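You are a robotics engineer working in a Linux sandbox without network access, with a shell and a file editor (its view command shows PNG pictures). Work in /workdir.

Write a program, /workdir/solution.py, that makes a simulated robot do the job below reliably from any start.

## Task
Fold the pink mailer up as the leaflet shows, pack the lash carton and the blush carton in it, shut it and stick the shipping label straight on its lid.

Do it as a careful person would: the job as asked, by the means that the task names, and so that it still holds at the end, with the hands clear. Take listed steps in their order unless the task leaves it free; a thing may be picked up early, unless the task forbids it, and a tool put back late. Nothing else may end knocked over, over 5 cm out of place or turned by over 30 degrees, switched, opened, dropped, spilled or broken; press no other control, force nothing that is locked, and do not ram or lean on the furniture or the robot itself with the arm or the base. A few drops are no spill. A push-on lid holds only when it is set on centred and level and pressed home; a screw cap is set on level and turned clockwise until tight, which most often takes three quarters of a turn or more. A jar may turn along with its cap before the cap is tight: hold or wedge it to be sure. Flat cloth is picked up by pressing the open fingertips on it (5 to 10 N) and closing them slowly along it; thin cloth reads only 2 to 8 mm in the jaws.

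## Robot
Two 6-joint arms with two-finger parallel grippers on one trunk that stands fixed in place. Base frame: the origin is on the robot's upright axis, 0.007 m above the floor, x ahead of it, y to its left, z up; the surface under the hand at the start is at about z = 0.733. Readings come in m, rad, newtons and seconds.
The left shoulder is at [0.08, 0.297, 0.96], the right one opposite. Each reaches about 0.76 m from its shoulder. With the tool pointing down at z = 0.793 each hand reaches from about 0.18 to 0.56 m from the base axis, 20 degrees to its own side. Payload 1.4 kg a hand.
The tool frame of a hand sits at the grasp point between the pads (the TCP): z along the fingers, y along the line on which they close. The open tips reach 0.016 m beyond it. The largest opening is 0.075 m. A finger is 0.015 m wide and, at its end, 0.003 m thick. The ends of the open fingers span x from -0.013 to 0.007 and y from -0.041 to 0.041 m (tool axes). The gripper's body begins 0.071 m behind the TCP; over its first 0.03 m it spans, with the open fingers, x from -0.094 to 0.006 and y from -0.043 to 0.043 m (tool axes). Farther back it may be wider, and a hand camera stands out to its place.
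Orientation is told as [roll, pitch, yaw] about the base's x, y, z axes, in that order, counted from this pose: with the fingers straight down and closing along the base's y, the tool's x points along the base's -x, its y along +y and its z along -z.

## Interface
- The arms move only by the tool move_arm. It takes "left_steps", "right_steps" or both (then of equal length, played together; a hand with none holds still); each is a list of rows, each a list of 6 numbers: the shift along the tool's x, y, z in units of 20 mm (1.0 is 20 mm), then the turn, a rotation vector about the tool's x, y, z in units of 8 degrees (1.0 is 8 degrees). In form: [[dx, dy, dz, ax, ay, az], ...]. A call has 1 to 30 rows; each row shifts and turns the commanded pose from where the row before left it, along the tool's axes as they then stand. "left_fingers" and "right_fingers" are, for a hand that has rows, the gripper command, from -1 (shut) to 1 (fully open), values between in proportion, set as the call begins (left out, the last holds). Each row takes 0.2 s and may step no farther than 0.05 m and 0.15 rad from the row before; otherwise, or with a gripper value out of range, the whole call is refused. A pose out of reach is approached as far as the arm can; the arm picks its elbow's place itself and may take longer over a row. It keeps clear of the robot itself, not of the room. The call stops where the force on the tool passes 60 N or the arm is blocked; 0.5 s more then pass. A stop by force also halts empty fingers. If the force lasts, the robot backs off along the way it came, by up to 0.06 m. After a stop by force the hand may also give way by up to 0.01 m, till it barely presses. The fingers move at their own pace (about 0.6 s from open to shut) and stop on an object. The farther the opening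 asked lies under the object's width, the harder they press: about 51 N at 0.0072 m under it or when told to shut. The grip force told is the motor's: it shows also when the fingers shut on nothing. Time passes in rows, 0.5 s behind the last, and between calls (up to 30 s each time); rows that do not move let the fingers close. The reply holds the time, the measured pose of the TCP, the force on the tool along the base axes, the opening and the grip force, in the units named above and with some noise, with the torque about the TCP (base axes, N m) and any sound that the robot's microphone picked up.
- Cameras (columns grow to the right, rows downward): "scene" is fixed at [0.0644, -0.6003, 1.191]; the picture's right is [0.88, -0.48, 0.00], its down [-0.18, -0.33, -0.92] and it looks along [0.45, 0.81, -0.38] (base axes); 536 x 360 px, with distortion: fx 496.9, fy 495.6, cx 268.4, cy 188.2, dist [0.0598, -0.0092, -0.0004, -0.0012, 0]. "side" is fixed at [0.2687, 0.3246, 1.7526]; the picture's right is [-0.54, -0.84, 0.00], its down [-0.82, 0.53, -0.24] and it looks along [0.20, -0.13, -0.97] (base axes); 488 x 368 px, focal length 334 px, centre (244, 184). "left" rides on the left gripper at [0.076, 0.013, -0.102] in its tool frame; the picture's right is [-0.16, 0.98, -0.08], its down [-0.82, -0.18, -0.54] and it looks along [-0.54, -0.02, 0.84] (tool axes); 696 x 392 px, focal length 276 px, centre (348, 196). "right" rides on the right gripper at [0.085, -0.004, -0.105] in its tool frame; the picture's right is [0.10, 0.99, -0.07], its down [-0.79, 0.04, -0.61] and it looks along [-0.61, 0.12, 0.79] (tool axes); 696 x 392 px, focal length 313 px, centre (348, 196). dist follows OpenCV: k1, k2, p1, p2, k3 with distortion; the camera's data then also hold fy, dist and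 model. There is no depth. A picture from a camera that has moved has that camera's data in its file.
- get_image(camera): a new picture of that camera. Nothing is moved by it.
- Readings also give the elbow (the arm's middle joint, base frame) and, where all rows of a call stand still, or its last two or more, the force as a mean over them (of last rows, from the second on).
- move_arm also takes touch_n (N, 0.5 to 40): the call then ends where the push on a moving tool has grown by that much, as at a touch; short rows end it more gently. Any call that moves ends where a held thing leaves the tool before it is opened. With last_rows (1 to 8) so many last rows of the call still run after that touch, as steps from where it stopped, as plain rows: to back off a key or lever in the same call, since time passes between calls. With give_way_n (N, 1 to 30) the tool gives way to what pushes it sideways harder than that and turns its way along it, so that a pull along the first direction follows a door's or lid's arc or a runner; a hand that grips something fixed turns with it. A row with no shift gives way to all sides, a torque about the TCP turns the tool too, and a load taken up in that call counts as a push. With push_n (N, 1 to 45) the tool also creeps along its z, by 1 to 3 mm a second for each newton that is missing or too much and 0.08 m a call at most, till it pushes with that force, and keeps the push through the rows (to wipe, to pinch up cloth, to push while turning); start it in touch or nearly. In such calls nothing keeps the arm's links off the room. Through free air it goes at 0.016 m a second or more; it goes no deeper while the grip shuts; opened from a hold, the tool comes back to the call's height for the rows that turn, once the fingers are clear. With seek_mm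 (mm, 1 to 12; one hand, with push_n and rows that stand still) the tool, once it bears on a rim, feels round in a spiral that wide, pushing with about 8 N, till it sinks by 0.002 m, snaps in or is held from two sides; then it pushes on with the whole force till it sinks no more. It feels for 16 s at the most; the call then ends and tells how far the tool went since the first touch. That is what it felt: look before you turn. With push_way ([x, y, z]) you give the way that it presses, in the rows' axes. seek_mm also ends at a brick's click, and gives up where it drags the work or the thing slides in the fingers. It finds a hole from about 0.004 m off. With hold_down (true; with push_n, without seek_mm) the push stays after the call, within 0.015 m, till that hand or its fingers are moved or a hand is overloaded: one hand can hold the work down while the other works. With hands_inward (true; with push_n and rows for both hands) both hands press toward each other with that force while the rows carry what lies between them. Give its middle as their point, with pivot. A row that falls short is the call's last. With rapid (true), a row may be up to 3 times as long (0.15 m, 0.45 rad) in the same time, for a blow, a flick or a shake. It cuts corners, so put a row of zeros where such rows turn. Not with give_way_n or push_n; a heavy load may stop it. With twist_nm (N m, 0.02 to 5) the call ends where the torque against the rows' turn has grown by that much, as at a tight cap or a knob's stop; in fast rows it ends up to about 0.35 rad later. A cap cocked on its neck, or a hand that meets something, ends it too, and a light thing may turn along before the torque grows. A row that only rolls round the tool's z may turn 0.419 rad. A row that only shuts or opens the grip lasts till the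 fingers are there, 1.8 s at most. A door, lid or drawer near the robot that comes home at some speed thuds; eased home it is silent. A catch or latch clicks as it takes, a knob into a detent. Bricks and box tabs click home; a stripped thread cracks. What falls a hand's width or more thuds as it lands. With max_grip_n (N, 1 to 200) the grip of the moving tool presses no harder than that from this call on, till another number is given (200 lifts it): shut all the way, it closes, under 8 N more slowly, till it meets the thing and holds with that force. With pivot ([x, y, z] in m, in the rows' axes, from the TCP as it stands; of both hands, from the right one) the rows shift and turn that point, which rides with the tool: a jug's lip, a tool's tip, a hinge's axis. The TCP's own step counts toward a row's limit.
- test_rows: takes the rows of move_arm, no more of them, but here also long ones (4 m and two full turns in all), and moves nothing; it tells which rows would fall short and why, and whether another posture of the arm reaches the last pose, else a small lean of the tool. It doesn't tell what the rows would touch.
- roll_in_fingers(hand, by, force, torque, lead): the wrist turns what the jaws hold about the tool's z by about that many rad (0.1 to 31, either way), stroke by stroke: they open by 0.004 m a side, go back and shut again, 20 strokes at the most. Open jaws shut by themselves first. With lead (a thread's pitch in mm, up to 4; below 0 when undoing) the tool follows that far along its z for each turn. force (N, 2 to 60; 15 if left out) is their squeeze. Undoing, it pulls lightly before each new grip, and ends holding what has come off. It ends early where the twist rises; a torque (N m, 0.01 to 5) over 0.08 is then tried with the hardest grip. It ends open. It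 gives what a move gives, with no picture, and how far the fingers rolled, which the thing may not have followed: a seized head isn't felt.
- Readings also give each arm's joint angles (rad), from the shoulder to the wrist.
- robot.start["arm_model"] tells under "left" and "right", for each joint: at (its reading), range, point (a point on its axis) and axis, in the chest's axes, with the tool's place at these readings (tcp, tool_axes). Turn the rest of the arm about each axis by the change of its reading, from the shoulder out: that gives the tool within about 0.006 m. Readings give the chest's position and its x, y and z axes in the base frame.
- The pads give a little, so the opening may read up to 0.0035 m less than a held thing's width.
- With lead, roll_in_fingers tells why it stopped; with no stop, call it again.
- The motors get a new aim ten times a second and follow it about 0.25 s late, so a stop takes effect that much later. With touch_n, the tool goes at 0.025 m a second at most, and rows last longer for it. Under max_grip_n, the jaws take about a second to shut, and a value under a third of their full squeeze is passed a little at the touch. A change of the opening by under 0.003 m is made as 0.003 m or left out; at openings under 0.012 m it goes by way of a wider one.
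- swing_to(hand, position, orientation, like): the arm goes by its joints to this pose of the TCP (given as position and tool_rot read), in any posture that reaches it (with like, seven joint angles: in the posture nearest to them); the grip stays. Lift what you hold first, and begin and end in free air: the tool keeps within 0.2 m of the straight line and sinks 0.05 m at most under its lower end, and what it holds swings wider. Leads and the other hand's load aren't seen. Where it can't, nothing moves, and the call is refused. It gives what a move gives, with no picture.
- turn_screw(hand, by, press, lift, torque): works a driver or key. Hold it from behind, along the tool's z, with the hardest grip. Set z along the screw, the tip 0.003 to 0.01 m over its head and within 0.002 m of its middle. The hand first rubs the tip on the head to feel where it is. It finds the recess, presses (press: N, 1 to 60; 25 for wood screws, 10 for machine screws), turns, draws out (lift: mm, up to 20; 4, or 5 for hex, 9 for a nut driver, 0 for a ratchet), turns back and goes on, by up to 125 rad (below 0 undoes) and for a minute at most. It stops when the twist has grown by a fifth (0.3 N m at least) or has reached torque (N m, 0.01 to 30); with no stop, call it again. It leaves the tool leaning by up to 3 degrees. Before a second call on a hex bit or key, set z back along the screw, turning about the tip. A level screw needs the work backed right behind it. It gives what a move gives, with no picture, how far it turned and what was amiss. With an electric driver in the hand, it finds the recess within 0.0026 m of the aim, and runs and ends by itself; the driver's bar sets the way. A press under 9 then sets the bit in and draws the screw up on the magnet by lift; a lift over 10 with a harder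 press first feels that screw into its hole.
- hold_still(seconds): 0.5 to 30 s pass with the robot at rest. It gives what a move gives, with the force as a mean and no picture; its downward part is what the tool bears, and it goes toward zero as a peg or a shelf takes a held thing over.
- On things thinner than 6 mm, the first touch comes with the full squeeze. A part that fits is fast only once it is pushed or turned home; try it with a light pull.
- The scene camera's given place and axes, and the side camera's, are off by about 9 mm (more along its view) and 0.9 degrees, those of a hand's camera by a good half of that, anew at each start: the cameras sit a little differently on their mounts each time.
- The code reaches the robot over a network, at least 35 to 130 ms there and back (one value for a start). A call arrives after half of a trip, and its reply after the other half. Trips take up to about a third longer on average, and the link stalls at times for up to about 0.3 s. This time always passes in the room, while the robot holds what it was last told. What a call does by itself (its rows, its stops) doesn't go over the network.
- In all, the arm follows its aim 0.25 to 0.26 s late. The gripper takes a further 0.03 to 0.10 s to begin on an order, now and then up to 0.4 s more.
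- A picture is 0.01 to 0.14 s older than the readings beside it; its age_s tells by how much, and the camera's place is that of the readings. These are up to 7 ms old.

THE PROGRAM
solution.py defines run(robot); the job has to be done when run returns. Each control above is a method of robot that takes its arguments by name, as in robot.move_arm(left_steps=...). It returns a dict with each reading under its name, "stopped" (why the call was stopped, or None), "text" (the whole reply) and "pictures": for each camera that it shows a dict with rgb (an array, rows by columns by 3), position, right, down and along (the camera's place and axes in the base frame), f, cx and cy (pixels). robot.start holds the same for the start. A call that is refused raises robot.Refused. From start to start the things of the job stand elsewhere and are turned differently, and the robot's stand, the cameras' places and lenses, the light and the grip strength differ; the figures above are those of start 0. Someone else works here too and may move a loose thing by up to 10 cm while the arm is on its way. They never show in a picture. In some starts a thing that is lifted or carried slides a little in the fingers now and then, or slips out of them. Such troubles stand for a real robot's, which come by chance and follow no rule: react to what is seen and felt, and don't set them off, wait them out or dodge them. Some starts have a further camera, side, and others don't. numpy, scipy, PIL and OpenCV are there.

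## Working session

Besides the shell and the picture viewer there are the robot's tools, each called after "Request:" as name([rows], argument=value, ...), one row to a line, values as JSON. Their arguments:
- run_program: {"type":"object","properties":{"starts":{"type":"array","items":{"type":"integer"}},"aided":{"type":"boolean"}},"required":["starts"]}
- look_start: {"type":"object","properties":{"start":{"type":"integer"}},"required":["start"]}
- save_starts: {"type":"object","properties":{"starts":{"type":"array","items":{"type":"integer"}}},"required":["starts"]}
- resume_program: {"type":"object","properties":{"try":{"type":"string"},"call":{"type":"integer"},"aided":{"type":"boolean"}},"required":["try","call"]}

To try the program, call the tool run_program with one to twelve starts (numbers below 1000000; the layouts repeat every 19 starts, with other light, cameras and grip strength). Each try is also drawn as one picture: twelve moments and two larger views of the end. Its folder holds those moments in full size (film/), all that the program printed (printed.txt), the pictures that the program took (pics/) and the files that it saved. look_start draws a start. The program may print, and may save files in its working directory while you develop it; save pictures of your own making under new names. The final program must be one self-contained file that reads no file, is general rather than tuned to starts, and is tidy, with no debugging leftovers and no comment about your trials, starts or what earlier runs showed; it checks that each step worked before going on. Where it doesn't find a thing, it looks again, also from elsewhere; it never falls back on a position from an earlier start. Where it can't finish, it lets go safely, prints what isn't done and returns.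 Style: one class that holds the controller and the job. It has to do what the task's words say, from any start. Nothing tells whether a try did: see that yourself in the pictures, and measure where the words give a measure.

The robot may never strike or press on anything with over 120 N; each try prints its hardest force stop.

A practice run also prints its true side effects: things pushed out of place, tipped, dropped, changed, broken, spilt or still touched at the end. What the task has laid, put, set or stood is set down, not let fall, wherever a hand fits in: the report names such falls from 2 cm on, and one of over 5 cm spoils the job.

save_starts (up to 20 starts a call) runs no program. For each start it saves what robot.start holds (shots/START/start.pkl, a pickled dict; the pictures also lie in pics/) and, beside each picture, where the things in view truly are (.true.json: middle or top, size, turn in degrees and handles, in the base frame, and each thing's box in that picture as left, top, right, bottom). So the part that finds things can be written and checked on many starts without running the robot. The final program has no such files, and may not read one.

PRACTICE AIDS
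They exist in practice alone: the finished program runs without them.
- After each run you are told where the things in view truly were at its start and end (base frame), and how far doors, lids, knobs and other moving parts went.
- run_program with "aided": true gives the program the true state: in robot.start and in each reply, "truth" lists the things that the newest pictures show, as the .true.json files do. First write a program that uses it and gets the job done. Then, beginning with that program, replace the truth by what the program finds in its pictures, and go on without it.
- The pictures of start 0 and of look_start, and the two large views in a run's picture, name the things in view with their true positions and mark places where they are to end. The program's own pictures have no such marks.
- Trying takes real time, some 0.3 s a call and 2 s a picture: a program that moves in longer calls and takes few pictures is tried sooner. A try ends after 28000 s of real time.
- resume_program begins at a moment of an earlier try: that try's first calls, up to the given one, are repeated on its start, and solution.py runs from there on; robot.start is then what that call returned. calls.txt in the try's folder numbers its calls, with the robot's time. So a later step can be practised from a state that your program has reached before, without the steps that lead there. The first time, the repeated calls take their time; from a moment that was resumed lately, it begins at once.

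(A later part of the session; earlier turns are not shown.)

```bash
cd /workdir && python3 - <<'E'
import re
p='src/e_fold.py'; s=open(p).read()
s=s.replace("O('sl', 56)","O('sl', 44)")
s=s.replace("""astride = lambda z, gap, press=0, y=-12, pitch=0.55: self.near(hand, (-100 + gap / 2, y, z), (0, pitch, -1), push=(0, 0, -press))""","""astride = lambda z, gap, press=0, y=-12, pitch=0.55: self.near(hand, (-100 + gap / 2, y, z), (0, pitch, -1), push=(0, 0, -press), at=(-95, O('ry', -25), 63) if press > 10 else None)""")
open(p,'w').write(s)
p='dev/e10.py'; s=open(p).read()
s=s.replace("""(ears(h),A['back']<86 and j.right_back_wall(h))""","ears(h)").replace("""lambda h=h:j.lift_side(h)""","""lambda h=h:(j.lift_side(h),relocate(j),A['back']<86 and j.right_back_wall(h))""")
open(p,'w').write(s)
p='src/f_pack.py'; s=open(p).read()
s=s[:s.index("\n    def lean_lid_back")]
open(p,'w').write(s)
E
./m.sh back n=9 k=16 | ./f.sh
```

```text
[2 122.9] grip l[-2 2 0] w2.4 box[1 2 1] -0 tilt1 bw=84 fw=61 lbe=8 llw=4 l=-24 rbe=-27 | 
[4 126.3] hold l[ 0 0 -2] w2.4 box[ 4 -1 -0] -1 bw=78 fw=90 lbe=8 llw=4 l=-24 rbe=-27 | 
[7 129.8] at r[-2 -4 -2] w0.0 bw=78 fw=90 lbe=8 llw=4 l=-24 rbe=-26 BENT{'r': 4} | FEED:9
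[8 134.3] 90 r[-4 6 5] w0.0 box[ 0 -1 -0] -0 bw=85 fw=90 lbe=9 llw=4 l=-24 rbe=101 | R.fing>right_back_ear:1 
[9 136.0] 140 r[ 6 11 6] w0.0 box[ 0 -1 -0] -0 bw=69 fw=90 lbe=9 llw=3 l=-24 rbe=146 | 
[10 139.1] off r[-2 -1 1] w0.0 box[ 0 -1 -0] -0 bw=69 fw=90 lbe=9 llw=3 l=-24 rbe=83 | 
[14 144.5] at r[ 0 -1 0] w0.0 bw=70 fw=90 lbe=9 llw=3 l=-24 rbe=83 | 
[15 147.0] 90 r[ -3 -13 -3] w0.0 bw=70 fw=90 lbe=9 llw=3 l=-24 rbe=83 rfe=101 | 
[16 148.7] 140 r[12 -4 -6] w0.0 bw=70 fw=90 lbe=9 llw=3 l=-24 rbe=82 rfe=152 | R.fin>right_front_ear:3
[17 150.6] off r[ 0 -2 -3] w0.0 bw=70 fw=90 lbe=9 llw=3 l=-24 rbe=82 rfe=85 | R.fin>right_front_ear:3
[23 154.4] by r[ 0 -1 1] w66.0 bw=70 fw=90 lbe=9 llw=3 l=-24 rbe=82 rfe=85 | 
[24 156.5] lifted l[-4 -3 -8] w2.4 box[ 0 -9 21] -1 tilt11 bw=73 fw=39 lbe=9 llw=3 l=-25 rbe=82 rfe=85 BENT{'l': 4} | 
[25 157.6] at r[ 5 -1 -4] w66.1 box[-4 -9 19] -1 tilt11 bw=73 fw=39 lbe=9 llw=3 l=-25 rbe=82 rfe=85 row=3 | 
[27 161.4] pinch r[-10 -1 4] w2.4 l[ 0 3 -2] w2.4 box[4 3 0] -0 bw=74 fw=90 llw=3 l=-25 rbe=82 rfe=84 row=32 rwt=4 BENT{'l': 5} | 
[28 164.1] up r[ 6 -4 -10] w2.5 l[ 0 1 -2] w2.4 box[5 1 1] -0 bw=74 fw=90 llw=3 l=-25 rwt=4 | 
[30 167.3] off r[-3 0 -2] w30.0 l[ 0 0 -3] w2.4 box[ 5 -0 -0] -1 bw=74 fw=90 llw=3 l=-25 rbe=83 rfe=85 row=46 | 
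[33 169.6] astride r[ 5 -9 17] w34.2 bw=74 fw=90 llw=3 l=-25 rbe=83 riw=7 row=71 rwt=7 | R.fin>right_inner:2 R.slider>right_inner:7
[35 172.6] pulled r[-4 29 61] w2.6 box[-3 -0 2] 1 tilt2 bw=76 fw=93 llw=3 l=-25 riw=-7 | R.slider>right_inner:37 R.fin>right_inner:5 
[39 175.8] under r[ 10 -9 -18] w3.1 box[ 8 -15 2] 1 tilt1 bw=75 fw=93 llw=3 l=-26 rbe=83 riw=-9 row=64 rwt=-7 | R.slider>right_inner:3 
[40 177.3] up r[ 14 -9 -17] w2.9 box[ 5 -13 0] 2 bw=75 fw=94 llw=3 l=-26 riw=-6 row=85 rwt=-4 | 
[41 178.4] open r[-10 -5 -2] w64.0 box[ 4 -13 -0] 2 bw=75 fw=94 llw=3 l=-26 rbe=83 row=65 | 
[42 179.3] 55 r[ 3 -8 -10] w64.1 box[ 4 -13 -0] 2 bw=75 fw=94 llw=3 l=-26 rbe=83 row=71 | 
[43 180.4] 105 r[31 -6 -1] w58.2 box[ 4 -13 -0] 2 bw=75 fw=94 llw=3 l=-26 rbe=83 riw=14 row=53 rwt=23 | R.slider>right_inner:13
[44 181.3] 48 r[47 -6 9] w49.0 box[ 3 -13 -0] 3 bw=75 fw=94 llw=3 l=-26 rbe=83 riw=10 row=46 rwt=45 | R.slider>right_inner:10 R.fin>right_inner:4 
[45 182.0] 38 r[ 41 -11 22] w46.9 box[ 3 -12 -0] 2 bw=75 fw=93 llw=3 l=-26 rbe=83 row=46 rwt=55 | R.slider>right_inner:29 
[46 182.7] 29 r[ 37 -15 32] w46.9 box[ 3 -12 -0] 2 bw=75 fw=93 llw=3 l=-26 rbe=83 row=45 rwt=55 | R.slider>right_inner:32 
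[47 183.8] soft r[ 28 -19 28] w48.8 box[ 3 -12 -0] 2 bw=75 fw=93 llw=3 l=-26 rbe=83 row=43 rwt=56 | R.slider>right_inner:27 
[48 185.3] pressed 14 r[ 36 -11 -1] w59.6 box[ -1 -11 -0] 4 bw=76 fw=94 llw=3 l=-26 rbe=83 rfe=79 riw=4 row=5 | R.slider>right_inner:13 
[49 186.6] pressed 22 r[ 37 -11 -1] w58.9 box[ -1 -10 -0] 4 bw=76 fw=94 llw=3 l=-26 rbe=83 rfe=78 riw=3 row=5 | 
[50 187.9] pressed 30 r[ 37 -10 -1] w58.3 box[ -1 -10 -0] 4 bw=76 fw=94 llw=3 l=-25 rbe=83 rfe=78 row=5 rwt=95 | 
FAILED rside
took 11 s
```

```bash
cd /workdir && python3 - <<'E'
p='dev/e10.py'; s=open(p).read()
s=s.replace("""lambda h=h:ears(h)""","""lambda h=h:(ears(h),A['back']<86 and j.right_back_wall(h))""").replace("""lambda h=h:(j.lift_side(h),relocate(j),A['back']<86 and j.right_back_wall(h))""","""lambda h=h:j.lift_side(h)""")
open(p,'w').write(s)
E
./m.sh n=9 k=15 | ./f.sh | sed -n '/held/,$p' | sed -E 's/ (llw|rlw)=[0-9]//g'
```

```text
[75 110.2] held l[-3 -2 -4] w2.5 r[-4 -1 3] w2.5 box[-4 -0 -0] 1 bw=148 fw=62 lbe=-521 l=-51 rbe=-52 | 
[76 112.1] bend (100, -26, 0.5, 0) l[-1 0 -2] w2.4 r[-4 0 3] w2.5 box[-4 2 0] 0 bw=99 fw=62 lbe=91 l=-24 rbe=-28 | 
[77 113.4] off l[0 0 1] w40.0 box[-4 2 -0] 0 bw=94 fw=62 lbe=9 l=-23 rbe=-27 | 
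[84 121.9] grip l[0 0 1] w2.4 box[1 1 0] -0 bw=84 fw=61 l=-23 rbe=-27 | 
[86 125.3] hold l[1 4 1] w2.4 box[ 3 4 -0] -1 bw=79 fw=89 l=-24 rbe=-27 | 
[89 128.8] at r[-1 -3 0] w0.0 bw=79 fw=89 l=-24 rbe=-27 BENT{'r': 5} | FEED:0
[90 133.3] 90 r[-5 6 7] w0.0 box[-0 -1 -0] 0 bw=85 fw=89 l=-24 rbe=101 | R.fing>right_back_ear:6 
[91 135.0] 140 r[ 7 13 8] w0.0 box[-0 -2 -0] 0 bw=66 fw=89 l=-24 rbe=142 | 
[92 138.1] off r[-1 1 3] w0.0 box[-0 -2 -0] 0 bw=66 fw=90 l=-24 rbe=81 | 
[96 143.5] at r[0 1 2] w0.0 bw=66 fw=90 l=-24 rbe=80 | 
[97 146.0] 90 r[ -3 -10 -1] w0.0 bw=67 fw=90 l=-24 rbe=80 rfe=100 | 
[98 147.7] 140 r[10 -2 -4] w0.0 bw=67 fw=90 l=-24 rbe=80 rfe=152 | 
[99 149.6] off r[ 1 0 -2] w0.0 bw=67 fw=90 l=-24 rbe=80 rfe=85 | 
[103 153.6] astride r[0 0 1] w34.0 bw=68 fw=90 l=-24 rbe=80 rfe=85 | 
[105 156.8] pulled r[-5 0 7] w5.5 box[ 0 -0 2] -0 tilt2 bw=95 fw=92 l=-24 rfe=85 | 
[109 160.4] by r[1 1 1] w66.0 bw=89 fw=90 l=-24 rbe=80 rfe=85 | 
[110 162.5] lifted l[-2 -3 -5] w2.6 box[ 0 -6 28] -1 tilt5 bw=84 fw=44 l=-24 rbe=80 rfe=85 BENT{'l': 4} | 
[111 163.6] at r[ 6 2 -2] w66.1 box[-3 -6 26] -1 tilt6 bw=84 fw=43 l=-24 rbe=80 rfe=84 | 
[113 167.4] pinch r[-9 2 6] w2.4 l[2 4 0] w2.4 box[4 5 0] 0 bw=82 fw=90 l=-24 rbe=80 rfe=84 row=33 rwt=3 BENT{'l': 4} | 
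[114 170.1] up r[ 6 -1 -7] w2.5 l[3 2 1] w2.4 box[5 2 1] -0 bw=81 fw=90 l=-24 rwt=4 | 
[116 173.3] off r[-2 1 0] w30.0 l[3 1 0] w2.4 box[ 5 0 -0] -1 bw=81 fw=90 l=-24 rbe=80 rfe=85 row=46 | 
[119 174.6] under r[1 2 2] w0.0 bw=81 fw=90 l=-24 rbe=80 rfe=85 row=46 | 
[120 176.3] up r[-4 3 5] w0.0 bw=81 fw=90 l=-24 riw=4 rwt=5 | R.fin>right_inner:0 
[121 177.4] open r[-7 2 3] w63.9 bw=81 fw=90 l=-24 riw=9 rwt=10 | 
[122 178.3] 55 r[ 1 1 -1] w63.9 bw=81 fw=90 l=-24 riw=12 rwt=41 | 
[123 179.4] 105 r[1 1 0] w58.1 bw=82 fw=90 l=-24 riw=25 rwt=77 | 
[124 180.3] 48 r[ 2 -1 -6] w48.0 bw=83 fw=90 l=-24 riw=46 | 
[125 181.0] 38 r[ 1 -6 -6] w38.1 bw=83 fw=90 l=-24 riw=59 | 
[126 181.7] 29 r[ 1 -8 -1] w29.2 bw=83 fw=90 l=-24 riw=69 | 
[127 182.8] soft r[ 0 -10 -4] w8.5 box[-1 1 1] 1 tilt1 bw=84 fw=91 l=-24 riw=112 rwt=69 | 
 ! 128 184.3 ['heard: click, click']
[128 184.3] pressed 14 r[ 0 -9 -5] w9.0 box[-1 1 0] 1 bw=84 fw=90 l=-24 | 
[134 192.3] 6 r[ 2 -4 1] w0.0 bw=84 fw=90 l=-24 | 
[135 193.4] 15 r[ 2 -3 1] w0.0 bw=83 fw=90 l=-24 | 
[136 194.5] 25 r[ 2 -3 1] w0.0 bw=83 fw=90 l=-24 | 
[137 197.8] off bw=83 fw=90 l=-24 | 
[144 204.7] grip r[1 1 1] w2.5 box[-0 1 0] -0 bw=83 fw=83 l=-25 | 
[146 207.7] hold r[ 0 -3 0] w2.6 box[-2 -3 -0] 0 bw=83 fw=90 l=-27 | 
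[149 211.2] at l[-1 0 -2] w0.0 bw=83 fw=91 l=-27 | 
[150 215.5] 90 l[4 6 7] w0.0 bw=84 fw=91 lbe=101 l=-27 | 
[151 217.2] 140 l[-4 5 5] w0.0 bw=83 fw=90 lbe=152 l=-27 | 
[152 220.3] off l[1 0 1] w0.0 bw=83 fw=91 l=-27 | 
[156 225.9] at l[-2 1 1] w0.0 bw=83 fw=91 l=-27 | 
[157 228.2] 90 l[ 2 -8 0] w0.0 bw=83 fw=91 lfe=99 l=-27 | 
[158 229.9] 140 l[-10 -2 -2] w0.0 bw=83 fw=91 lfe=152 l=-26 | L.fin>left_front_ear:4
[159 232.0] off l[ 2 -1 -1] w0.0 bw=83 fw=91 lfe=85 l=-26 | L.fin>left_front_ear:4
[163 235.8] astride l[ 0 -2 1] w34.0 bw=83 fw=91 lfe=85 l=-26 | 
[165 238.6] pulled l[3 3 5] w5.0 bw=91 fw=91 lfe=85 l=-26 | 
[169 242.2] by l[-1 1 1] w66.0 bw=91 fw=91 lfe=85 l=-26 | 
[170 243.3] lifted r[ 4 -2 -5] w2.6 box[ 4 -3 28] -1 tilt8 bw=91 fw=83 lfe=85 l=-26 | 
[171 244.4] at l[-4 2 -1] w66.0 box[ 6 -3 28] -1 tilt8 bw=91 fw=83 lfe=85 l=-26 | 
[173 247.2] pinch l[5 2 4] w2.4 r[0 0 0] w2.5 box[-2 0 0] -0 bw=91 fw=90 lfe=85 liw=4 low=29 lwt=5 l=-25 | 
[174 249.9] up l[-5 0 -5] w2.5 r[-1 0 0] w2.6 box[-3 -0 0] 0 bw=91 fw=90 lwt=4 l=-25 | 
[176 253.1] off l[ 0 2 -1] w30.0 r[-1 0 0] w2.5 box[-3 -0 0] 0 bw=91 fw=90 lfe=85 low=46 l=-25 | 
[179 254.4] under l[-2 2 1] w0.0 bw=91 fw=90 lfe=85 low=46 l=-25 | 
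[180 256.1] up l[3 1 3] w0.0 bw=91 fw=90 liw=3 lwt=4 l=-25 | L.fin>left_inner:0 
[181 257.2] open l[7 1 3] w63.9 bw=90 fw=90 liw=9 lwt=10 l=-25 | 
[182 258.1] 55 l[-2 0 -1] w63.9 bw=90 fw=90 liw=12 lwt=40 l=-25 | 
[183 259.2] 105 l[-4 -1 -1] w58.1 bw=90 fw=90 liw=12 l=-25 | 
[184 260.1] 48 l[-2 -2 -3] w48.0 bw=90 fw=90 liw=28 lwt=101 l=-25 | 
[185 260.8] 38 l[ 0 -7 -3] w38.1 bw=90 fw=90 liw=43 lwt=103 l=-25 | 
[186 261.5] 29 l[ 1 -9 1] w29.3 bw=90 fw=90 liw=54 lwt=103 l=-25 | 
[187 262.6] soft l[ 3 -11 -2] w14.5 box[1 1 0] -0 bw=90 fw=90 liw=104 lwt=69 l=-25 | 
[188 264.1] pressed 14 l[ 3 -10 -3] w13.7 box[ 1 1 -0] -1 bw=90 fw=90 liw=104 lwt=71 l=-25 | L.slider>left_top:13
[189 265.4] pressed 22 l[ 3 -10 -3] w14.4 box[ 1 1 -0] -1 bw=90 fw=90 liw=103 lwt=72 l=-25 | L.slider>left_top:20 
[190 266.7] pressed 30 l[ 3 -11 -4] w15.1 box[ 1 1 -0] -1 bw=90 fw=90 liw=102 lwt=73 l=-25 | L.slider>left_top:27 left_GUARD:99
[196 275.1] 6 l[-2 -4 2] w0.0 bw=90 fw=90 lwt=81 l=-25 | 
[197 276.2] 15 l[-2 -3 2] w0.0 bw=90 fw=90 lwt=82 l=-25 | 
[198 277.3] 25 l[-2 -3 1] w0.0 bw=90 fw=90 liw=85 lwt=83 l=-25 | 
[199 280.6] off bw=90 fw=90 liw=85 lwt=82 l=-25 | 
took 35 s
```

```bash
cd /workdir && ./m.sh lridge n=9 | ./f.sh | sed -E 's/ (bw|fw)=(89|90|91)//g; s/ liw=8. lwt=8.//'
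```

```text
[5 290.9] over (18, np.float64(-21.150000000000002)) l[0 0 0] w72.0 l=-24 | 
[7 293.1] grip l[0 0 0] w48.0 l=-24 | 
[8 294.0] up l[ 1 -3 -5] w48.0 l=-24 | 
[13 302.7] down l[-2 0 0] w48.0 l=-24 | 
 lash carton [24. 2. 12.] -180 0 blush carton [-459. 145. 9.] 20 0 shipping label [252. 140. 75.] -36 0
[23 312.3] over (18, np.float64(8.0)) l[ 0 -1 -1] w74.0 l=-24 | 
[25 314.5] grip l[-1 1 2] w49.9 l=-24 | 
[26 315.4] up l[-1 1 -1] w49.9 l=-24 | 
[31 323.7] down l[-3 0 2] w49.9 box[-6 0 0] -0 l=-24 | 
 lash carton [27. 2. 12.] -180 0 blush carton [-48. 1. 12.] -90 0 shipping label [257. 141. 75.] -36 0
[38 330.5] grip r[0 1 2] w2.5 box[-0 2 0] -0 l=-25 | 
[39 331.6] hold r[0 1 2] w2.6 box[-0 2 0] -0 l=-25 | 
[40 337.7] at l[-2 3 3] w66.0 box[-0 2 0] -0 liw=85 llw=4 lwt=82 l=-17 | L.fin>left_wing:1
[41 339.2] pushed l[-6 11 0] w65.6 box[-2 1 1] 1 tilt1 liw=85 llw=15 lwt=82 l=10 tf=-9 | L.fin>left_wing:6 R.j5>tuck:3
[42 340.9] off l[0 1 1] w66.0 box[-1 1 0] 0 liw=85 llw=4 lwt=82 | R.j5>tuck:3 L.fin>left_wing:6
[45 346.8] at l[-1 0 -1] w66.0 liw=85 llw=4 lwt=82 l=-3 | 
[46 348.3] 90 l[ 4 0 -1] w66.0 tilt1 liw=85 llw=97 lwt=82 l=-4 | L.fing>left_wing:1 
[47 349.2] 135 l[-3 5 -1] w66.1 liw=85 llw=132 lwt=82 l=-11 | 
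[48 350.5] 170 l[-9 0 -1] w7.2 liw=85 llw=170 lwt=82 | 
[49 356.6] off l[-1 1 0] w66.0 liw=85 llw=96 lwt=82 l=-5 | 
[56 363.3] grip l[0 2 2] w2.6 box[-0 2 0] 0 liw=85 llw=95 lwt=82 l=-4 | 
[57 364.4] hold l[0 2 3] w2.5 box[-0 3 0] 0 liw=85 llw=95 lwt=82 l=-4 | 
[58 369.7] at r[-1 -1 -1] w66.0 box[-0 2 0] 0 liw=85 llw=95 lwt=82 l=-4 | 
[59 371.2] 90 r[-6 -2 -1] w66.0 box[0 2 1] 0 tilt1 liw=85 llw=95 lwt=82 l=-5 rlw=99 | R.fing>right_wing:1 
[60 372.1] 135 r[ 2 4 -1] w66.1 box[ 0 2 -0] 0 liw=85 llw=95 lwt=82 l=-12 rlw=132 | 
[61 373.4] 170 r[ 9 -1 0] w7.3 box[0 3 0] 0 liw=85 llw=95 lwt=82 rlw=171 | 
[62 379.5] off r[0 0 0] w66.0 box[0 3 0] 0 liw=85 llw=94 lwt=82 l=-5 rlw=96 | 
[65 382.0] at r[ 0 -3 1] w36.0 liw=85 llw=94 lwt=82 l=-5 rlw=96 BENT{'r': 6} | 
[67 386.4] 90 r[-2 -1 1] w2.6 liw=85 llw=94 lwt=82 l=-6 rlw=95 tf=92 BENT{'r': 6} | 
[68 388.3] 45 r[-1 2 1] w2.5 box[1 1 2] 0 tilt2 fw=88 liw=85 llw=94 lwt=83 rlw=95 tf=47 | L.j5>tuck:24
[69 389.6] off r[0 2 0] w36.0 box[ 1 2 -0] -0 liw=85 llw=94 lwt=82 l=-3 rlw=95 tf=54 | L.j5>tuck:20 
[76 397.3] behind l[ 0 0 -1] w0.0 box[-0 -2 0] 1 liw=85 llw=93 lwt=82 l=-3 rlw=95 tf=47 | 
[77 398.8] over r[0 0 1] w66.0 box[-0 -2 0] 1 liw=85 llw=93 lwt=82 l=-3 rlw=95 tf=47 | 
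[78 400.5] 88 r[ 5 1 -6] w66.0 box[-0 -2 0] 1 liw=85 llw=93 lwt=82 l=11 rlw=95 tf=95 | 
[79 401.6] bent r[ 5 10 -3] w66.1 box[-0 -2 0] 1 liw=85 llw=93 lwt=82 l=8 rlw=95 tf=131 BENT{'r': 3} | 
[80 402.5] grip r[4 0 2] w44.0 box[-0 -2 -0] 1 liw=85 llw=93 lwt=82 l=10 rlw=94 tf=118 | 
[81 404.6] 50 r[ 6 -6 -12] w44.6 box[-0 -2 -0] 1 liw=85 llw=93 lwt=82 l=59 rlw=94 tf=117 | 
[82 405.9] 68 r[ 5 -3 -1] w43.7 box[-0 -1 0] 1 liw=85 llw=96 lwt=82 l=71 rlw=94 tf=117 | 
[83 407.6] 70 r[ 5 3 -3] w48.1 box[-0 -3 0] 0 liw=85 llw=96 lwt=82 l=71 rlw=94 tf=103 | 
[84 408.5] 72 r[ 4 6 -2] w70.0 box[-0 -3 0] 0 liw=85 llw=96 lwt=82 l=71 rlw=94 tf=102 | 
[85 409.6] shut r[6 3 0] w70.0 box[ 1 -5 -0] 0 liw=85 llw=102 lwt=82 l=92 rlw=94 tf=87 | 
[86 416.6] held r[6 4 0] w70.1 box[ 1 -5 -0] 0 liw=85 llw=102 lwt=82 l=92 rlw=94 tf=87 | 
[87 418.1] off r[ 1 1 -2] w70.0 box[ 1 -5 0] 0 liw=85 llw=102 lwt=82 l=92 rlw=94 tf=87 | 
[94 427.5] before 25 -15 -4 r[0 0 1] w26.0 liw=85 llw=102 lwt=82 l=92 rlw=93 tf=88 | FEED:1
[96 429.5] grip r[ 0 -1 1] w0.0 liw=85 llw=102 lwt=82 l=92 rlw=93 tf=88 | FEED:18
[99 435.2] above r[0 0 0] w0.0 liw=85 llw=102 lwt=82 l=91 rlw=93 tf=88 | FEED:19 GHOST:9 L.fin>R.j5:11 L.fing>R.slider:17 L.tip>R.slider:18
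[101 436.9] down r[3 2 0] w0.0 liw=85 llw=102 lwt=82 l=91 rlw=93 tf=88 | 
[102 439.2] press l[-1 -2 2] w0.0 r[ 1 1 -1] w0.0 liw=85 llw=102 lwt=82 l=92 rlw=93 tf=87 | 
[103 440.9] out r[3 3 0] w14.0 liw=85 llw=102 lwt=82 l=92 rlw=92 tf=87 | R.fing>front:3 
[104 442.6] away r[ 0 0 -2] w14.0 liw=85 llw=102 lwt=82 l=92 rlw=92 tf=87 | GHOST:4
[106 451.4] dabbed l[ 0 0 -2] w0.0 liw=85 llw=102 lwt=82 l=92 rlw=92 tf=87 | GHOST:17
 lash carton [26. 3. 12.] -179 0 blush carton [-49. 0. 12.] -89 0 shipping label [257. 139. 75.] -36 0
took 17 s
```

```bash
cd /workdir && python3 - <<'E'
p='src/e_fold.py'; s=open(p).read()
s=s.replace("""        return self.on_front_wall(hand, angle, (0, 0, -press), back + 6, lift, -40, 40, 0, (-25, -48, 0))
""","""        x, less = (O('hx', -48), O('hb', 20)) if self.angles[hand + " inner"] > 60 else (-40, 6)
        return self.on_front_wall(hand, angle, (0, 0, -press), back + less, lift, x, O('hl', 40), 0, (-25, -48, 0))
""")
open(p,'w').write(s)
E
./b.sh; DROP=' F\[.*?\]| [lr](be|fe|iw|ow|wt)=-?\d+|[LR].(tip|pad)>[a-z_]*:\d+' W=700 python3 sw.py blush 'j5|grip|\] 45 ' n=9 k=3 hx=-40,-48 hb=6,22 hl=40,46
```

```text
-40 6 40 :: grip r[0 1 2] w2.5 box[-0 2 0] -0 bw=90 fw=90 l=-25 | ; pushed l[-6 11 0] w65.5 box[-2 1 1] 1 tilt1 bw=91 fw=90 llw=15 l=10 tf=-9 | L.fin>left_wing:6 R.j5>tuck:3 ; off l[0 1 1] w66.0 box[-1 1 0] 0 bw=90 fw=90 llw=4 | R.j5>tuck:3 L.fin>left_wing:6 ; grip l[0 2 2] w2.6 box[-0 3 0] 0 bw=90 fw=90 llw=95 l=-4 | ; 45 r[-1 2 1] w2.4 box[1 1 2] 0 tilt2 bw=90 fw=88 llw=94 rlw=95 tf=47 | L.j5>tuck:24 ; off r[0 2 0] w36.0 box[1 2 -0] -0 bw=90 fw=89 llw=94 l=-3 rlw=95 tf=54 | L.j5>tuck:20 ; seen box[2 2 0] -0 bw=90 fw=90 llw=94 l=-3 rlw=95 tf=48 | L.j5>tuck:2
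-40 6 46 :: grip r[0 1 2] w2.5 box[-0 2 0] -0 bw=90 fw=90 l=-25 | ; pushed l[-4 2 -4] w65.7 box[-1 2 1] 0 tilt1 bw=91 fw=91 llw=13 l=16 tf=-5 | L.fin>left_wing:5 R.j5>tuck:3 ; off l[0 1 1] w66.0 box[-0 2 0] -0 bw=91 fw=90 llw=4 | R.j5>tuck:2 L.fin>left_wing:4 ; grip l[0 2 3] w2.6 box[-0 2 0] 0 bw=90 fw=90 llw=95 | ; 45 r[-1 0 1] w2.5 box[0 -0 -0] -0 bw=89 fw=90 llw=94 rlw=95 tf=46 |
-40 22 40 :: grip r[0 1 2] w2.5 box[-0 1 0] -0 bw=90 fw=90 l=-24 | ; grip l[0 2 2] w2.5 box[-0 2 0] 0 bw=90 fw=90 llw=95 | ; 45 r[-1 0 1] w2.5 box[-0 0 -0] 0 bw=89 fw=90 llw=94 rlw=95 tf=45 |
-40 22 46 :: grip r[0 1 2] w2.5 box[-0 1 0] -0 bw=90 fw=90 l=-24 | ; grip l[0 2 3] w2.5 box[-0 3 0] 0 bw=90 fw=90 llw=95 | ; 45 r[-1 -1 1] w2.3 box[0 0 -0] 0 bw=89 fw=90 llw=94 rlw=95 tf=45 |
-48 6 40 :: grip r[0 1 2] w2.5 box[-0 1 0] -0 bw=90 fw=90 l=-25 | ; pushed l[-5 9 0] w65.6 box[-1 1 1] 0 tilt1 bw=91 fw=91 llw=14 l=10 tf=-7 | L.fin>left_wing:6 R.j5>tuck:3 ; off l[0 1 1] w66.0 box[-1 1 0] 0 bw=90 fw=90 llw=4 | R.j5>tuck:3 L.fin>left_wing:6 ; grip l[0 2 2] w2.6 box[-0 3 0] 0 bw=90 fw=90 llw=95 l=-4 | ; 45 r[-1 1 2] w2.3 box[-0 -0 0] -0 bw=90 fw=90 llw=94 rlw=95 tf=47 |
-48 6 46 :: grip r[-1 2 3] w2.5 box[2 2 0] -0 bw=90 fw=90 l=-25 | R.fin>right_top:0 ; grip l[1 2 4] w2.5 box[-1 3 0] 0 bw=90 fw=90 llw=95 l=4 | L.fin>left_inner:3 ; 45 r[-1 -1 1] w2.5 box[-0 0 -0] 0 bw=89 fw=90 llw=94 rlw=95 tf=45 | L.fin>left_inner:2
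-48 22 40 :: grip r[0 1 2] w2.5 box[-0 1 0] -0 bw=90 fw=90 l=-24 | ; grip l[0 2 2] w2.5 box[-0 3 0] 0 bw=90 fw=90 llw=95 l=3 | ; 45 r[-1 0 1] w2.5 box[0 0 -0] 0 bw=89 fw=90 llw=94 rlw=95 tf=45 |
-48 22 46 :: grip r[-1 2 3] w2.5 box[2 2 0] -0 bw=90 fw=90 l=-24 | ; grip l[1 3 3] w2.5 box[-1 4 0] 0 bw=90 fw=90 llw=95 l=3 | L.fing>left_inner:0 ; 45 r[-1 -1 1] w2.3 box[0 0 -0] -0 bw=89 fw=90 llw=94 rlw=95 tf=45 | L.fing>left_inner:3
```

```bash
cd /workdir && python3 - <<'E'
p='src/e_fold.py'; s=open(p).read()
s=s.replace("""        x, less = (O('hx', -48), O('hb', 20)) if self.angles[hand + " inner"] > 60 else (-40, 6)
        return self.on_front_wall(hand, angle, (0, 0, -press), back + less, lift, x, O('hl', 40), 0, (-25, -48, 0))
""","""        lean, short = (44, 22) if self.angles[hand + " inner"] > 75 else (40, 6)
        return self.on_front_wall(hand, angle, (0, 0, -press), back + short, lift, -40, lean, 0, (-25, -48, 0))
""")
open(p,'w').write(s)
p='src/g_label.py'; s=open(p).read()
s=s.replace("""        self.move(fingers={"left": 75}, speed=120, right=[point(0, 70), point(-2, 40)],
                  left=[self.near("left", (-28, 12, 165), slant(8, 0), (-1, 0, 0))])
""","""        self.move(speed=120, right=[point(0, 70), point(-2, 40)])
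        self.move(fingers={"left": 75}, speed=200, left=[self.near("left", (x, 20, 165), slant(8, 0), (-1, 0, 0)) for x in (-200, -28)])
""")
s=s.replace("""        self.move(right=[point(22, 60), (self.box @ pose((110, 0, 0)) @ invert(self.box) @ point(22, 70)[0], SLACK)]); status(self, "away", "right")
""","""        self.move(right=[(pose((0, -aside, 0)) @ point(24, up)[0], SLACK) for aside, up in ((40, 30), (110, 80), (230, 90))]); status(self, "away", "right")
""")
open(p,'w').write(s)
E
./m.sh blush n=9 | ./f.sh | sed -E 's/ (bw|fw)=(89|90|91)//g; s/ (liw|lwt)=8.//g' | grep -E '\| .|carton|Error'; ./b.sh 99
```

```text
[4 337.7] at l[-2 3 3] w66.0 box[-0 1 0] -0 llw=4 l=-18 | L.fin>left_wing:5
[5 339.2] pushed l[-2 -6 -7] w65.8 box[-0 1 1] -0 tilt1 llw=11 l=20 | L.fin>left_wing:2 
[6 340.9] off l[0 1 1] w66.0 box[-0 1 0] -0 llw=4 l=5 | L.fin>left_wing:2
[10 348.3] 90 l[ 3 0 -2] w66.0 box[-1 -0 0] 0 llw=97 l=3 | L.fing>left_wing:1 
[23 371.2] 90 r[-6 -3 -1] w66.0 box[0 2 0] 0 llw=95 rlw=99 | R.fing>right_wing:0 L.slider>left_wing:2
[46 405.3] 68 r[ 5 -3 0] w43.7 box[2 2 0] 0 llw=96 l=72 rlw=94 tf=113 | L.fing>back:0
[47 407.0] 70 r[ 5 2 -3] w48.1 box[ 2 -4 0] 0 llw=96 l=71 rlw=94 tf=102 | L.fing>back:1 
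[58 426.9] before 25 -15 -7 r[0 0 1] w26.0 llw=102 l=92 rlw=93 tf=88 | FEED:1
[60 428.9] grip r[ 0 -1 1] w0.0 llw=102 l=92 rlw=93 tf=88 | FEED:18
[63 437.2] above r[ 0 0 -1] w0.0 llw=102 l=91 rlw=93 tf=88 | FEED:19
[67 442.9] out r[3 2 0] w14.0 llw=102 l=92 rlw=92 tf=87 | R.fing>front:1 right_GUARD:99 
 lash carton [27. -0. 12.] -179 0 blush carton [-49. 0. 12.] -89 0 shipping label [256. 142. 75.] -36 0
```

```bash
cd /workdir && python3 - <<'E'
p='dev/e10.py'; s=open(p).read()
s=s.replace("""j.hold_front_wall('right'),j.raise_lid""","""j.hold_front_wall('right',pose((O('lx',30),0,0))@j.places['left']),relocate(j),j.raise_lid""")
open(p,'w').write(s)
E
./m.sh blush n=9 | ./f.sh | sed -E 's/ (bw|fw)=(89|90|91)//g; s/ (liw|lwt)=8.//g' | grep -E '\| .|carton|Error|BENT'; ./b.sh 99
```

```text
[7 339.2] at l[-1 3 3] w66.0 llw=4 l=-18 | L.fin>left_wing:1
[8 340.7] pushed l[-2 -6 -7] w65.8 llw=11 l=21 | L.fin>left_wing:3 
[9 342.4] off l[-1 1 1] w66.0 llw=4 l=6 | L.fin>left_wing:5
[26 372.7] 90 r[-7 -3 -1] w66.0 box[0 2 0] 0 llw=95 rlw=100 | R.fing>right_wing:0 L.slider>left_wing:2
[45 401.8] bent r[ 4 -3 -5] w66.2 box[ 1 -0 0] 1 llw=93 l=17 rlw=95 tf=124 BENT{'r': 7} | 
[46 402.7] grip r[ 4 -5 2] w44.1 box[ 1 -0 -0] 1 llw=93 l=18 rlw=95 tf=115 BENT{'r': 5} | 
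[61 428.4] before 25 0 8 r[0 0 0] w26.0 llw=102 l=92 rlw=93 tf=88 | FEED:1
[64 431.1] grip r[ 0 0 -1] w0.0 llw=102 l=92 rlw=93 tf=88 | FEED:20
[69 440.6] above r[ 0 0 -1] w0.0 llw=102 l=91 rlw=93 tf=88 | FEED:20
 lash carton [26. 2. 12.] -179 0 blush carton [-50. -0. 12.] -90 0 shipping label [247. 109. 75.] -37 0
```

Request:
run_program(starts=[28,22], aided=true)

```text
start 28: the program ran to its end; ended at 37 s after 39 calls; force stops 0; side effects: none; picture: runs/092_start28/film.png
truly, at the start (base frame, m): pink mailer middle [0.439, 0.037, 0.74], turned -90.0 degrees; lash carton middle [0.579, 0.375, 0.748], turned 176.0 degrees; pink mailer inside top [0.443, 0.037, 0.742], turned -90.0 degrees; blush carton middle [0.627, 0.262, 0.748], turned -131.0 degrees; shipping label middle [0.562, -0.211, 0.814], turned -124.0 degrees; pink mailer right front ear middle [0.353, -0.083, 0.74], turned to -0.0 degrees (shut 90.0, open 0.0); pink mailer left front ear middle [0.353, 0.157, 0.74], turned to -0.0 degrees (shut 90.0, open 0.0); pink mailer front wall middle [0.352, 0.037, 0.74], turned to 0.0 degrees (shut 90.0, open 0.0); pink mailer left inner wall middle [0.439, 0.236, 0.74], turned to 0.0 degrees (shut 90.0, open 0.0); pink mailer left wall top middle [0.439, 0.202, 0.74], turned to 0.0 degrees (shut 90.0, open 0.0); pink mailer left outer wall middle [0.439, 0.167, 0.74], turned to -0.0 degrees (shut 90.0, open 0.0); pink mailer right outer wall middle [0.44, -0.093, 0.74], turned to -0.0 degrees (shut 90.0, open 0.0); pink mailer right wall top middle [0.44, -0.128, 0.74], turned to 0.0 degrees (shut 90.0, open 0.0); pink mailer right inner wall middle [0.44, -0.162, 0.74], turned to 0.0 degrees (shut 90.0, open 0.0); pink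 mailer left back ear middle [0.526, 0.157, 0.74], turned to 0.0 degrees (shut 90.0, open 0.0); pink mailer right back ear middle [0.526, -0.083, 0.74], turned to 0.0 degrees (shut 90.0, open 0.0)
truly, at the end (base frame, m): pink mailer middle [0.439, 0.037, 0.74], turned -90.0 degrees; lash carton middle [0.579, 0.375, 0.748], turned 176.0 degrees; pink mailer inside top [0.443, 0.037, 0.742], turned -90.0 degrees; blush carton middle [0.627, 0.262, 0.748], turned -131.0 degrees; shipping label middle [0.562, -0.211, 0.814], turned -124.0 degrees; pink mailer right front ear middle [0.353, -0.083, 0.74], turned to -0.0 degrees (shut 90.0, open 0.0); pink mailer left front ear middle [0.353, 0.157, 0.74], turned to -0.0 degrees (shut 90.0, open 0.0); pink mailer right inner wall middle [0.44, -0.162, 0.74], turned to 0.0 degrees (shut 90.0, open 0.0); pink mailer left inner wall middle [0.439, 0.236, 0.74], turned to 0.0 degrees (shut 90.0, open 0.0); pink mailer right wall top middle [0.44, -0.128, 0.74], turned to 0.0 degrees (shut 90.0, open 0.0); pink mailer left wall top middle [0.439, 0.202, 0.74], turned to 0.0 degrees (shut 90.0, open 0.0); pink mailer right outer wall middle [0.44, -0.093, 0.74], turned to -0.0 degrees (shut 90.0, open 0.0); pink mailer left outer wall middle [0.439, 0.167, 0.74], turned to -0.0 degrees (shut 90.0, open 0.0); pink mailer front wall middle [0.352, 0.037, 0.74], turned to 0.0 degrees (shut 90.0, open 0.0); pink mailer right back ear middle [0.526, -0.083, 0.74], turned to 0.0 degrees (shut 90.0, open 0.0); pink mailer left back ear middle [0.526, 0.157, 0.74], turned to 0.0 degrees (shut 90.0, open 0.0)
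truly, parts that move: pink mailer right front ear turns from 90 (shut) to 0 (open) degrees: -0 at the start, -0 to -0 on the way, -0 at the end; pink mailer left front ear turns from 90 (shut) to 0 (open) degrees: -0 at the start, -0 to -0 on the way, -0 at the end; pink mailer front wall turns from 90 (shut) to 0 (open) degrees: 0 at the start, 0 to 0 on the way, 0 at the end; pink mailer left inner wall turns from 90 (shut) to 0 (open) degrees: 0 at the start, 0 to 0 on the way, 0 at the end; pink mailer left wall top turns from 90 (shut) to 0 (open) degrees: 0 at the start, 0 to 0 on the way, 0 at the end; pink mailer left outer wall turns from 90 (shut) to 0 (open) degrees: -0 at the start, -0 to -0 on the way, -0 at the end; pink mailer right outer wall turns from 90 (shut) to 0 (open) degrees: -0 at the start, -0 to -0 on the way, -0 at the end; pink mailer right wall top turns from 90 (shut) to 0 (open) degrees: 0 at the start, 0 to 0 on the way, 0 at the end

start 22: the program ran to its end; ended at 56 s after 66 calls; force stops 0; side effects: none; picture: runs/092_start22/film.png
truly, at the start (base frame, m): pink mailer middle [0.447, 0.092, 0.732], turned -61.0 degrees; lash carton middle [0.367, 0.349, 0.739], turned -21.0 degrees; pink mailer inside top [0.45, 0.093, 0.733], turned -61.0 degrees; blush carton middle [0.655, 0.348, 0.739], turned 36.0 degrees; shipping label middle [0.482, -0.341, 0.805], turned -98.0 degrees; pink mailer left inner wall middle [0.352, 0.266, 0.732], turned to 0.0 degrees (shut 90.0, open 0.0); pink mailer left wall top middle [0.368, 0.236, 0.732], turned to 0.0 degrees (shut 90.0, open 0.0); pink mailer left outer wall middle [0.385, 0.206, 0.732], turned to -0.0 degrees (shut 90.0, open 0.0); pink mailer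 left front ear middle [0.313, 0.155, 0.732], turned to -0.0 degrees (shut 90.0, open 0.0); pink mailer left back ear middle [0.466, 0.238, 0.732], turned to 0.0 degrees (shut 90.0, open 0.0); pink mailer front wall middle [0.37, 0.05, 0.732], turned to 0.0 degrees (shut 90.0, open 0.0); pink mailer right front ear middle [0.428, -0.055, 0.732], turned to -0.0 degrees (shut 90.0, open 0.0); pink mailer left lid wing middle [0.548, 0.272, 0.732], turned to 0.0 degrees (shut 90.0, open 0.0); pink mailer back wall middle [0.524, 0.134, 0.732], turned to -0.0 degrees (shut 90.0, open 0.0); pink mailer right outer wall middle [0.509, -0.023, 0.732], turned to -0.0 degrees (shut 90.0, open 0.0); pink mailer right wall top middle [0.526, -0.053, 0.732], turned to 0.0 degrees (shut 90.0, open 0.0)
truly, at the end (base frame, m): pink mailer middle [0.447, 0.092, 0.732], turned -61.0 degrees; lash carton middle [0.367, 0.349, 0.739], turned -21.0 degrees; pink mailer inside top [0.45, 0.093, 0.733], turned -61.0 degrees; blush carton middle [0.655, 0.348, 0.739], turned 36.0 degrees; shipping label middle [0.482, -0.341, 0.805], turned -98.0 degrees; pink mailer left inner wall middle [0.352, 0.266, 0.732], turned to 0.0 degrees (shut 90.0, open 0.0); label feeder middle [0.522, -0.346, 0.768], turned -98.0 degrees; pink mailer left wall top middle [0.368, 0.236, 0.732], turned to 0.0 degrees (shut 90.0, open 0.0); pink mailer left outer wall middle [0.385, 0.206, 0.732], turned to -0.0 degrees (shut 90.0, open 0.0); pink mailer left back ear middle [0.466, 0.238, 0.732], turned to 0.0 degrees (shut 90.0, open 0.0); pink mailer left lid wing middle [0.548, 0.272, 0.732], turned to 0.0 degrees (shut 90.0, open 0.0); pink mailer left front ear middle [0.313, 0.155, 0.732], turned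 to -0.0 degrees (shut 90.0, open 0.0); pink mailer back wall middle [0.524, 0.134, 0.732], turned to -0.0 degrees (shut 90.0, open 0.0); pink mailer lid middle [0.6, 0.175, 0.732], turned to -0.0 degrees (shut 90.0, open 0.0); pink mailer front wall middle [0.37, 0.05, 0.732], turned to 0.0 degrees (shut 90.0, open 0.0); pink mailer right inner wall middle [0.542, -0.083, 0.732], turned to 0.0 degrees (shut 90.0, open 0.0)
truly, parts that move: pink mailer left inner wall turns from 90 (shut) to 0 (open) degrees: 0 at the start, 0 to 0 on the way, 0 at the end; pink mailer left wall top turns from 90 (shut) to 0 (open) degrees: 0 at the start, 0 to 0 on the way, 0 at the end; pink mailer left outer wall turns from 90 (shut) to 0 (open) degrees: -0 at the start, -0 to -0 on the way, -0 at the end; pink mailer left front ear turns from 90 (shut) to 0 (open) degrees: -0 at the start, -0 to -0 on the way, -0 at the end; pink mailer left back ear turns from 90 (shut) to 0 (open) degrees: 0 at the start, 0 to 0 on the way, 0 at the end; pink mailer front wall turns from 90 (shut) to 0 (open) degrees: 0 at the start, 0 to 0 on the way, 0 at the end; pink mailer right front ear turns from 90 (shut) to 0 (open) degrees: -0 at the start, -0 to -0 on the way, -0 at the end; pink mailer left lid wing turns from 90 (shut) to 0 (open) degrees: 0 at the start, 0 to 0 on the way, 0 at the end
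```

```bash
cd /workdir && ./last.sh | cut -c1-260
```

```text
## runs/092_start22
== state 30 cal
{'flat': [400.0, 90.0], 'right': [420.0, 70.0], 'left': [415.0, 30.0], 'walls': [425.0, 40.0]} [216.5 550.7]
find_carton:840 <pick_carton:1314 <clear_room:1358 <plan:1551 <experiment:1585 RuntimeError('the lash carton was not found')
## runs/092_start28
look_round:823 <experiment:1581 RuntimeError('the label or a carton was not found')
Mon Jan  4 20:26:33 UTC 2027
```

```bash
cd /workdir && cat > t60.py <<'E'
import sys,glob,cv2,numpy as np
def sheet(run,cam,sel,name,cols=3,sc=.6):
    fs=sorted(glob.glob(f'runs/{run}/pics/*_{cam}.png'))[sel]; F=[]
    for f in fs:
        im=cv2.resize(cv2.imread(f),None,fx=sc,fy=sc,interpolation=cv2.INTER_AREA); cv2.putText(im,f.split('/')[-1],(3,14),0,.45,(0,255,0)); F.append(im)
    F+=[F[0]*0]*(-len(F)%cols); cv2.imwrite(name,np.vstack([np.hstack(F[i:i+cols]) for i in range(0,len(F),cols)]))
if __name__=='__main__':
    a=sys.argv; sheet(a[1],a[2],eval('np.s_['+a[3]+']'),a[4] if len(a)>4 else 'v/a.png')
E
python3 t60.py 092_start22 left 7:16 v/a.png; python3 t60.py 092_start28 left 6:12 v/b.png;  python3 t60.py 092_start28 right 6:12 v/c.png; python3 -c "
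import cv2,numpy as np
cv2.imwrite('v/b.png',np.vstack([cv2.imread('v/b.png'),cv2.imread('v/c.png')]))"
```

```text
(no output)
```

View /workdir/v/a.png

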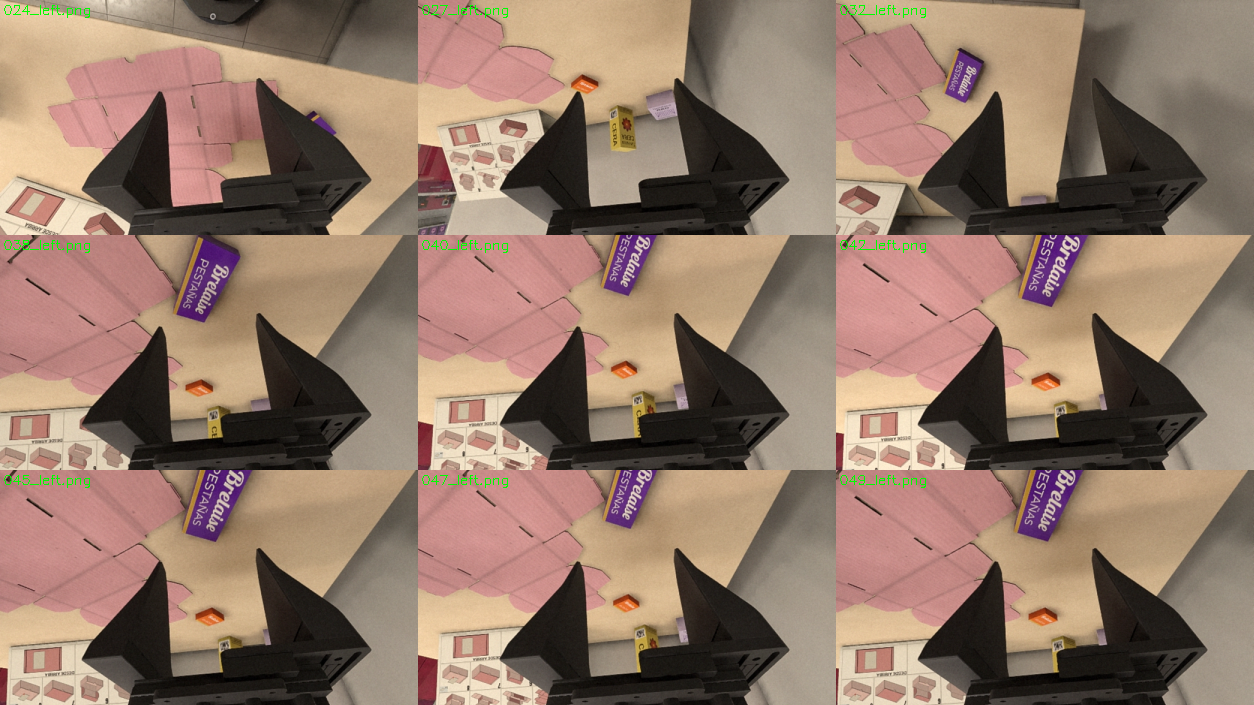

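View /workdir/v/b.png

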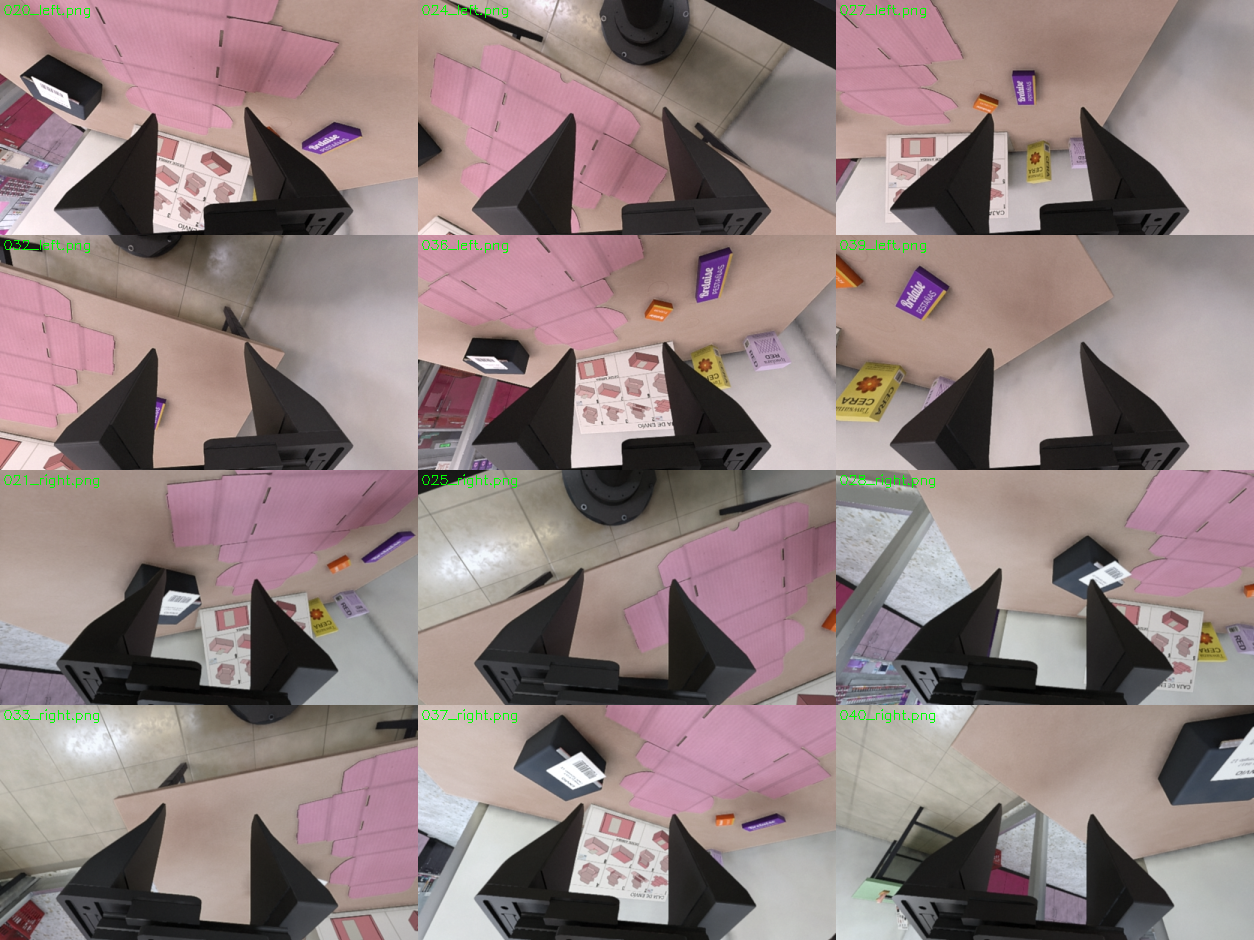

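```bash
cd /workdir && cat > t61.py <<'E'
"""re-run the program on a logged run's replies (as long as it asks for the same calls)"""
import sys,pickle,cv2,numpy as np,importlib.util,traceback
sp=importlib.util.spec_from_file_location('S','solution.py'); S=importlib.util.module_from_spec(sp); sp.loader.exec_module(S)
class Tape:
    class Refused(Exception): pass
    def __init__(s,run): s.L=pickle.load(open(f'runs/{run}/log.pkl','rb')); s.start=s.L[0][2]; s.i=0
    def __getattr__(s,name):
        def f(**k):
            s.i+=1; n,kk,r,_=s.L[s.i]
            if n!=name or kk.get('camera')!=k.get('camera'):
                for d in (1,-1,2):
                    if s.i+d<len(s.L) and s.L[s.i+d][0]==name and s.L[s.i+d][1].get('camera')==k.get('camera'): r=s.L[s.i+d][2]; break
                else: raise Exception(f'tape differs at {s.i}: {n} {name}')
            r=dict(r); r['pictures']={c:{**p,'rgb':cv2.imdecode(p['rgb'],1)} for c,p in (r.get('pictures') or {}).items()}
            return r
        return f
def job(run):
    R=S.Rec(Tape(run)); j=S.MailerJob(R); R.job=j; return j
E
cat > t62.py <<'E'
from t61 import *
j=job('092_start28'); v=j.calibrate()
try: j.look_round(v)
except Exception as e: print(e)
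print(j.label,j.cartons)
for w in v['right'][7:]:
    light=(j.hues(w)[2].clip(-1,0.1)+0.2)*j.unhidden['right']; light,seen=j.top_view(w,np.float32(light),j.table+75)
    x,y,yaw,c=S.match_shape((light*seen)[:150,:160],S.LABEL*.9,[(-35,5),(35,5),(35,65),(-35,65)]); F=S.level_pose(x,y,j.table+75,yaw)
    print(x,y,round(yaw/S.DEG),round(c,2),S.unit(w['eye'][:3,3]-F[:3,3])[2].round(2),j.trace_label([w],F) is not None)
E
python3 t62.py
```

```text
the label or a carton was not found
None {'lash': (array([[ -1. ,  -0.1,   0. , 564.4],
       [  0.1,  -1. ,   0. , 379.5],
       [  0. ,   0. ,   1. , 737.9],
       [  0. ,   0. ,   0. ,   1. ]]), array([95.6, 47.8])), 'blush': (array([[  0.7,  -0.7,   0. , 641.7],
       [  0.7,   0.7,   0. , 253.8],
       [  0. ,   0. ,   1. , 737.9],
       [  0. ,   0. ,   0. ,   1. ]]), array([51.7, 51.3]))}
550 -225 152 0.72 0.56 True
700 -170 108 0.33 0.43 False
545 -195 152 0.61 0.62 False
560 -230 140 0.62 0.58 False
275 -65 116 0.37 0.87 False
```

```bash
cd /workdir && cat >> t62.py <<'E'
F=[]
for w in v['right'][7:11]:
    im,seen=j.top_view(w,w['rgb'],j.table+75,1); F.append(im[420:720,430:730,::-1])
G=[]
for w in v['right'][7:11]:
    light=(j.hues(w)[2].clip(-1,0.1)+0.2)*j.unhidden['right']; im,seen=j.top_view(w,np.float32(light),j.table+75,1); G.append(np.dstack([np.uint8(((im*seen)[420:720,430:730]+.8)*230)]*3))
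cv2.imwrite('v/a.png',np.vstack([np.hstack(F),np.hstack(G)]))
E
python3 t62.py >/dev/null
```

```text
(no output)
```

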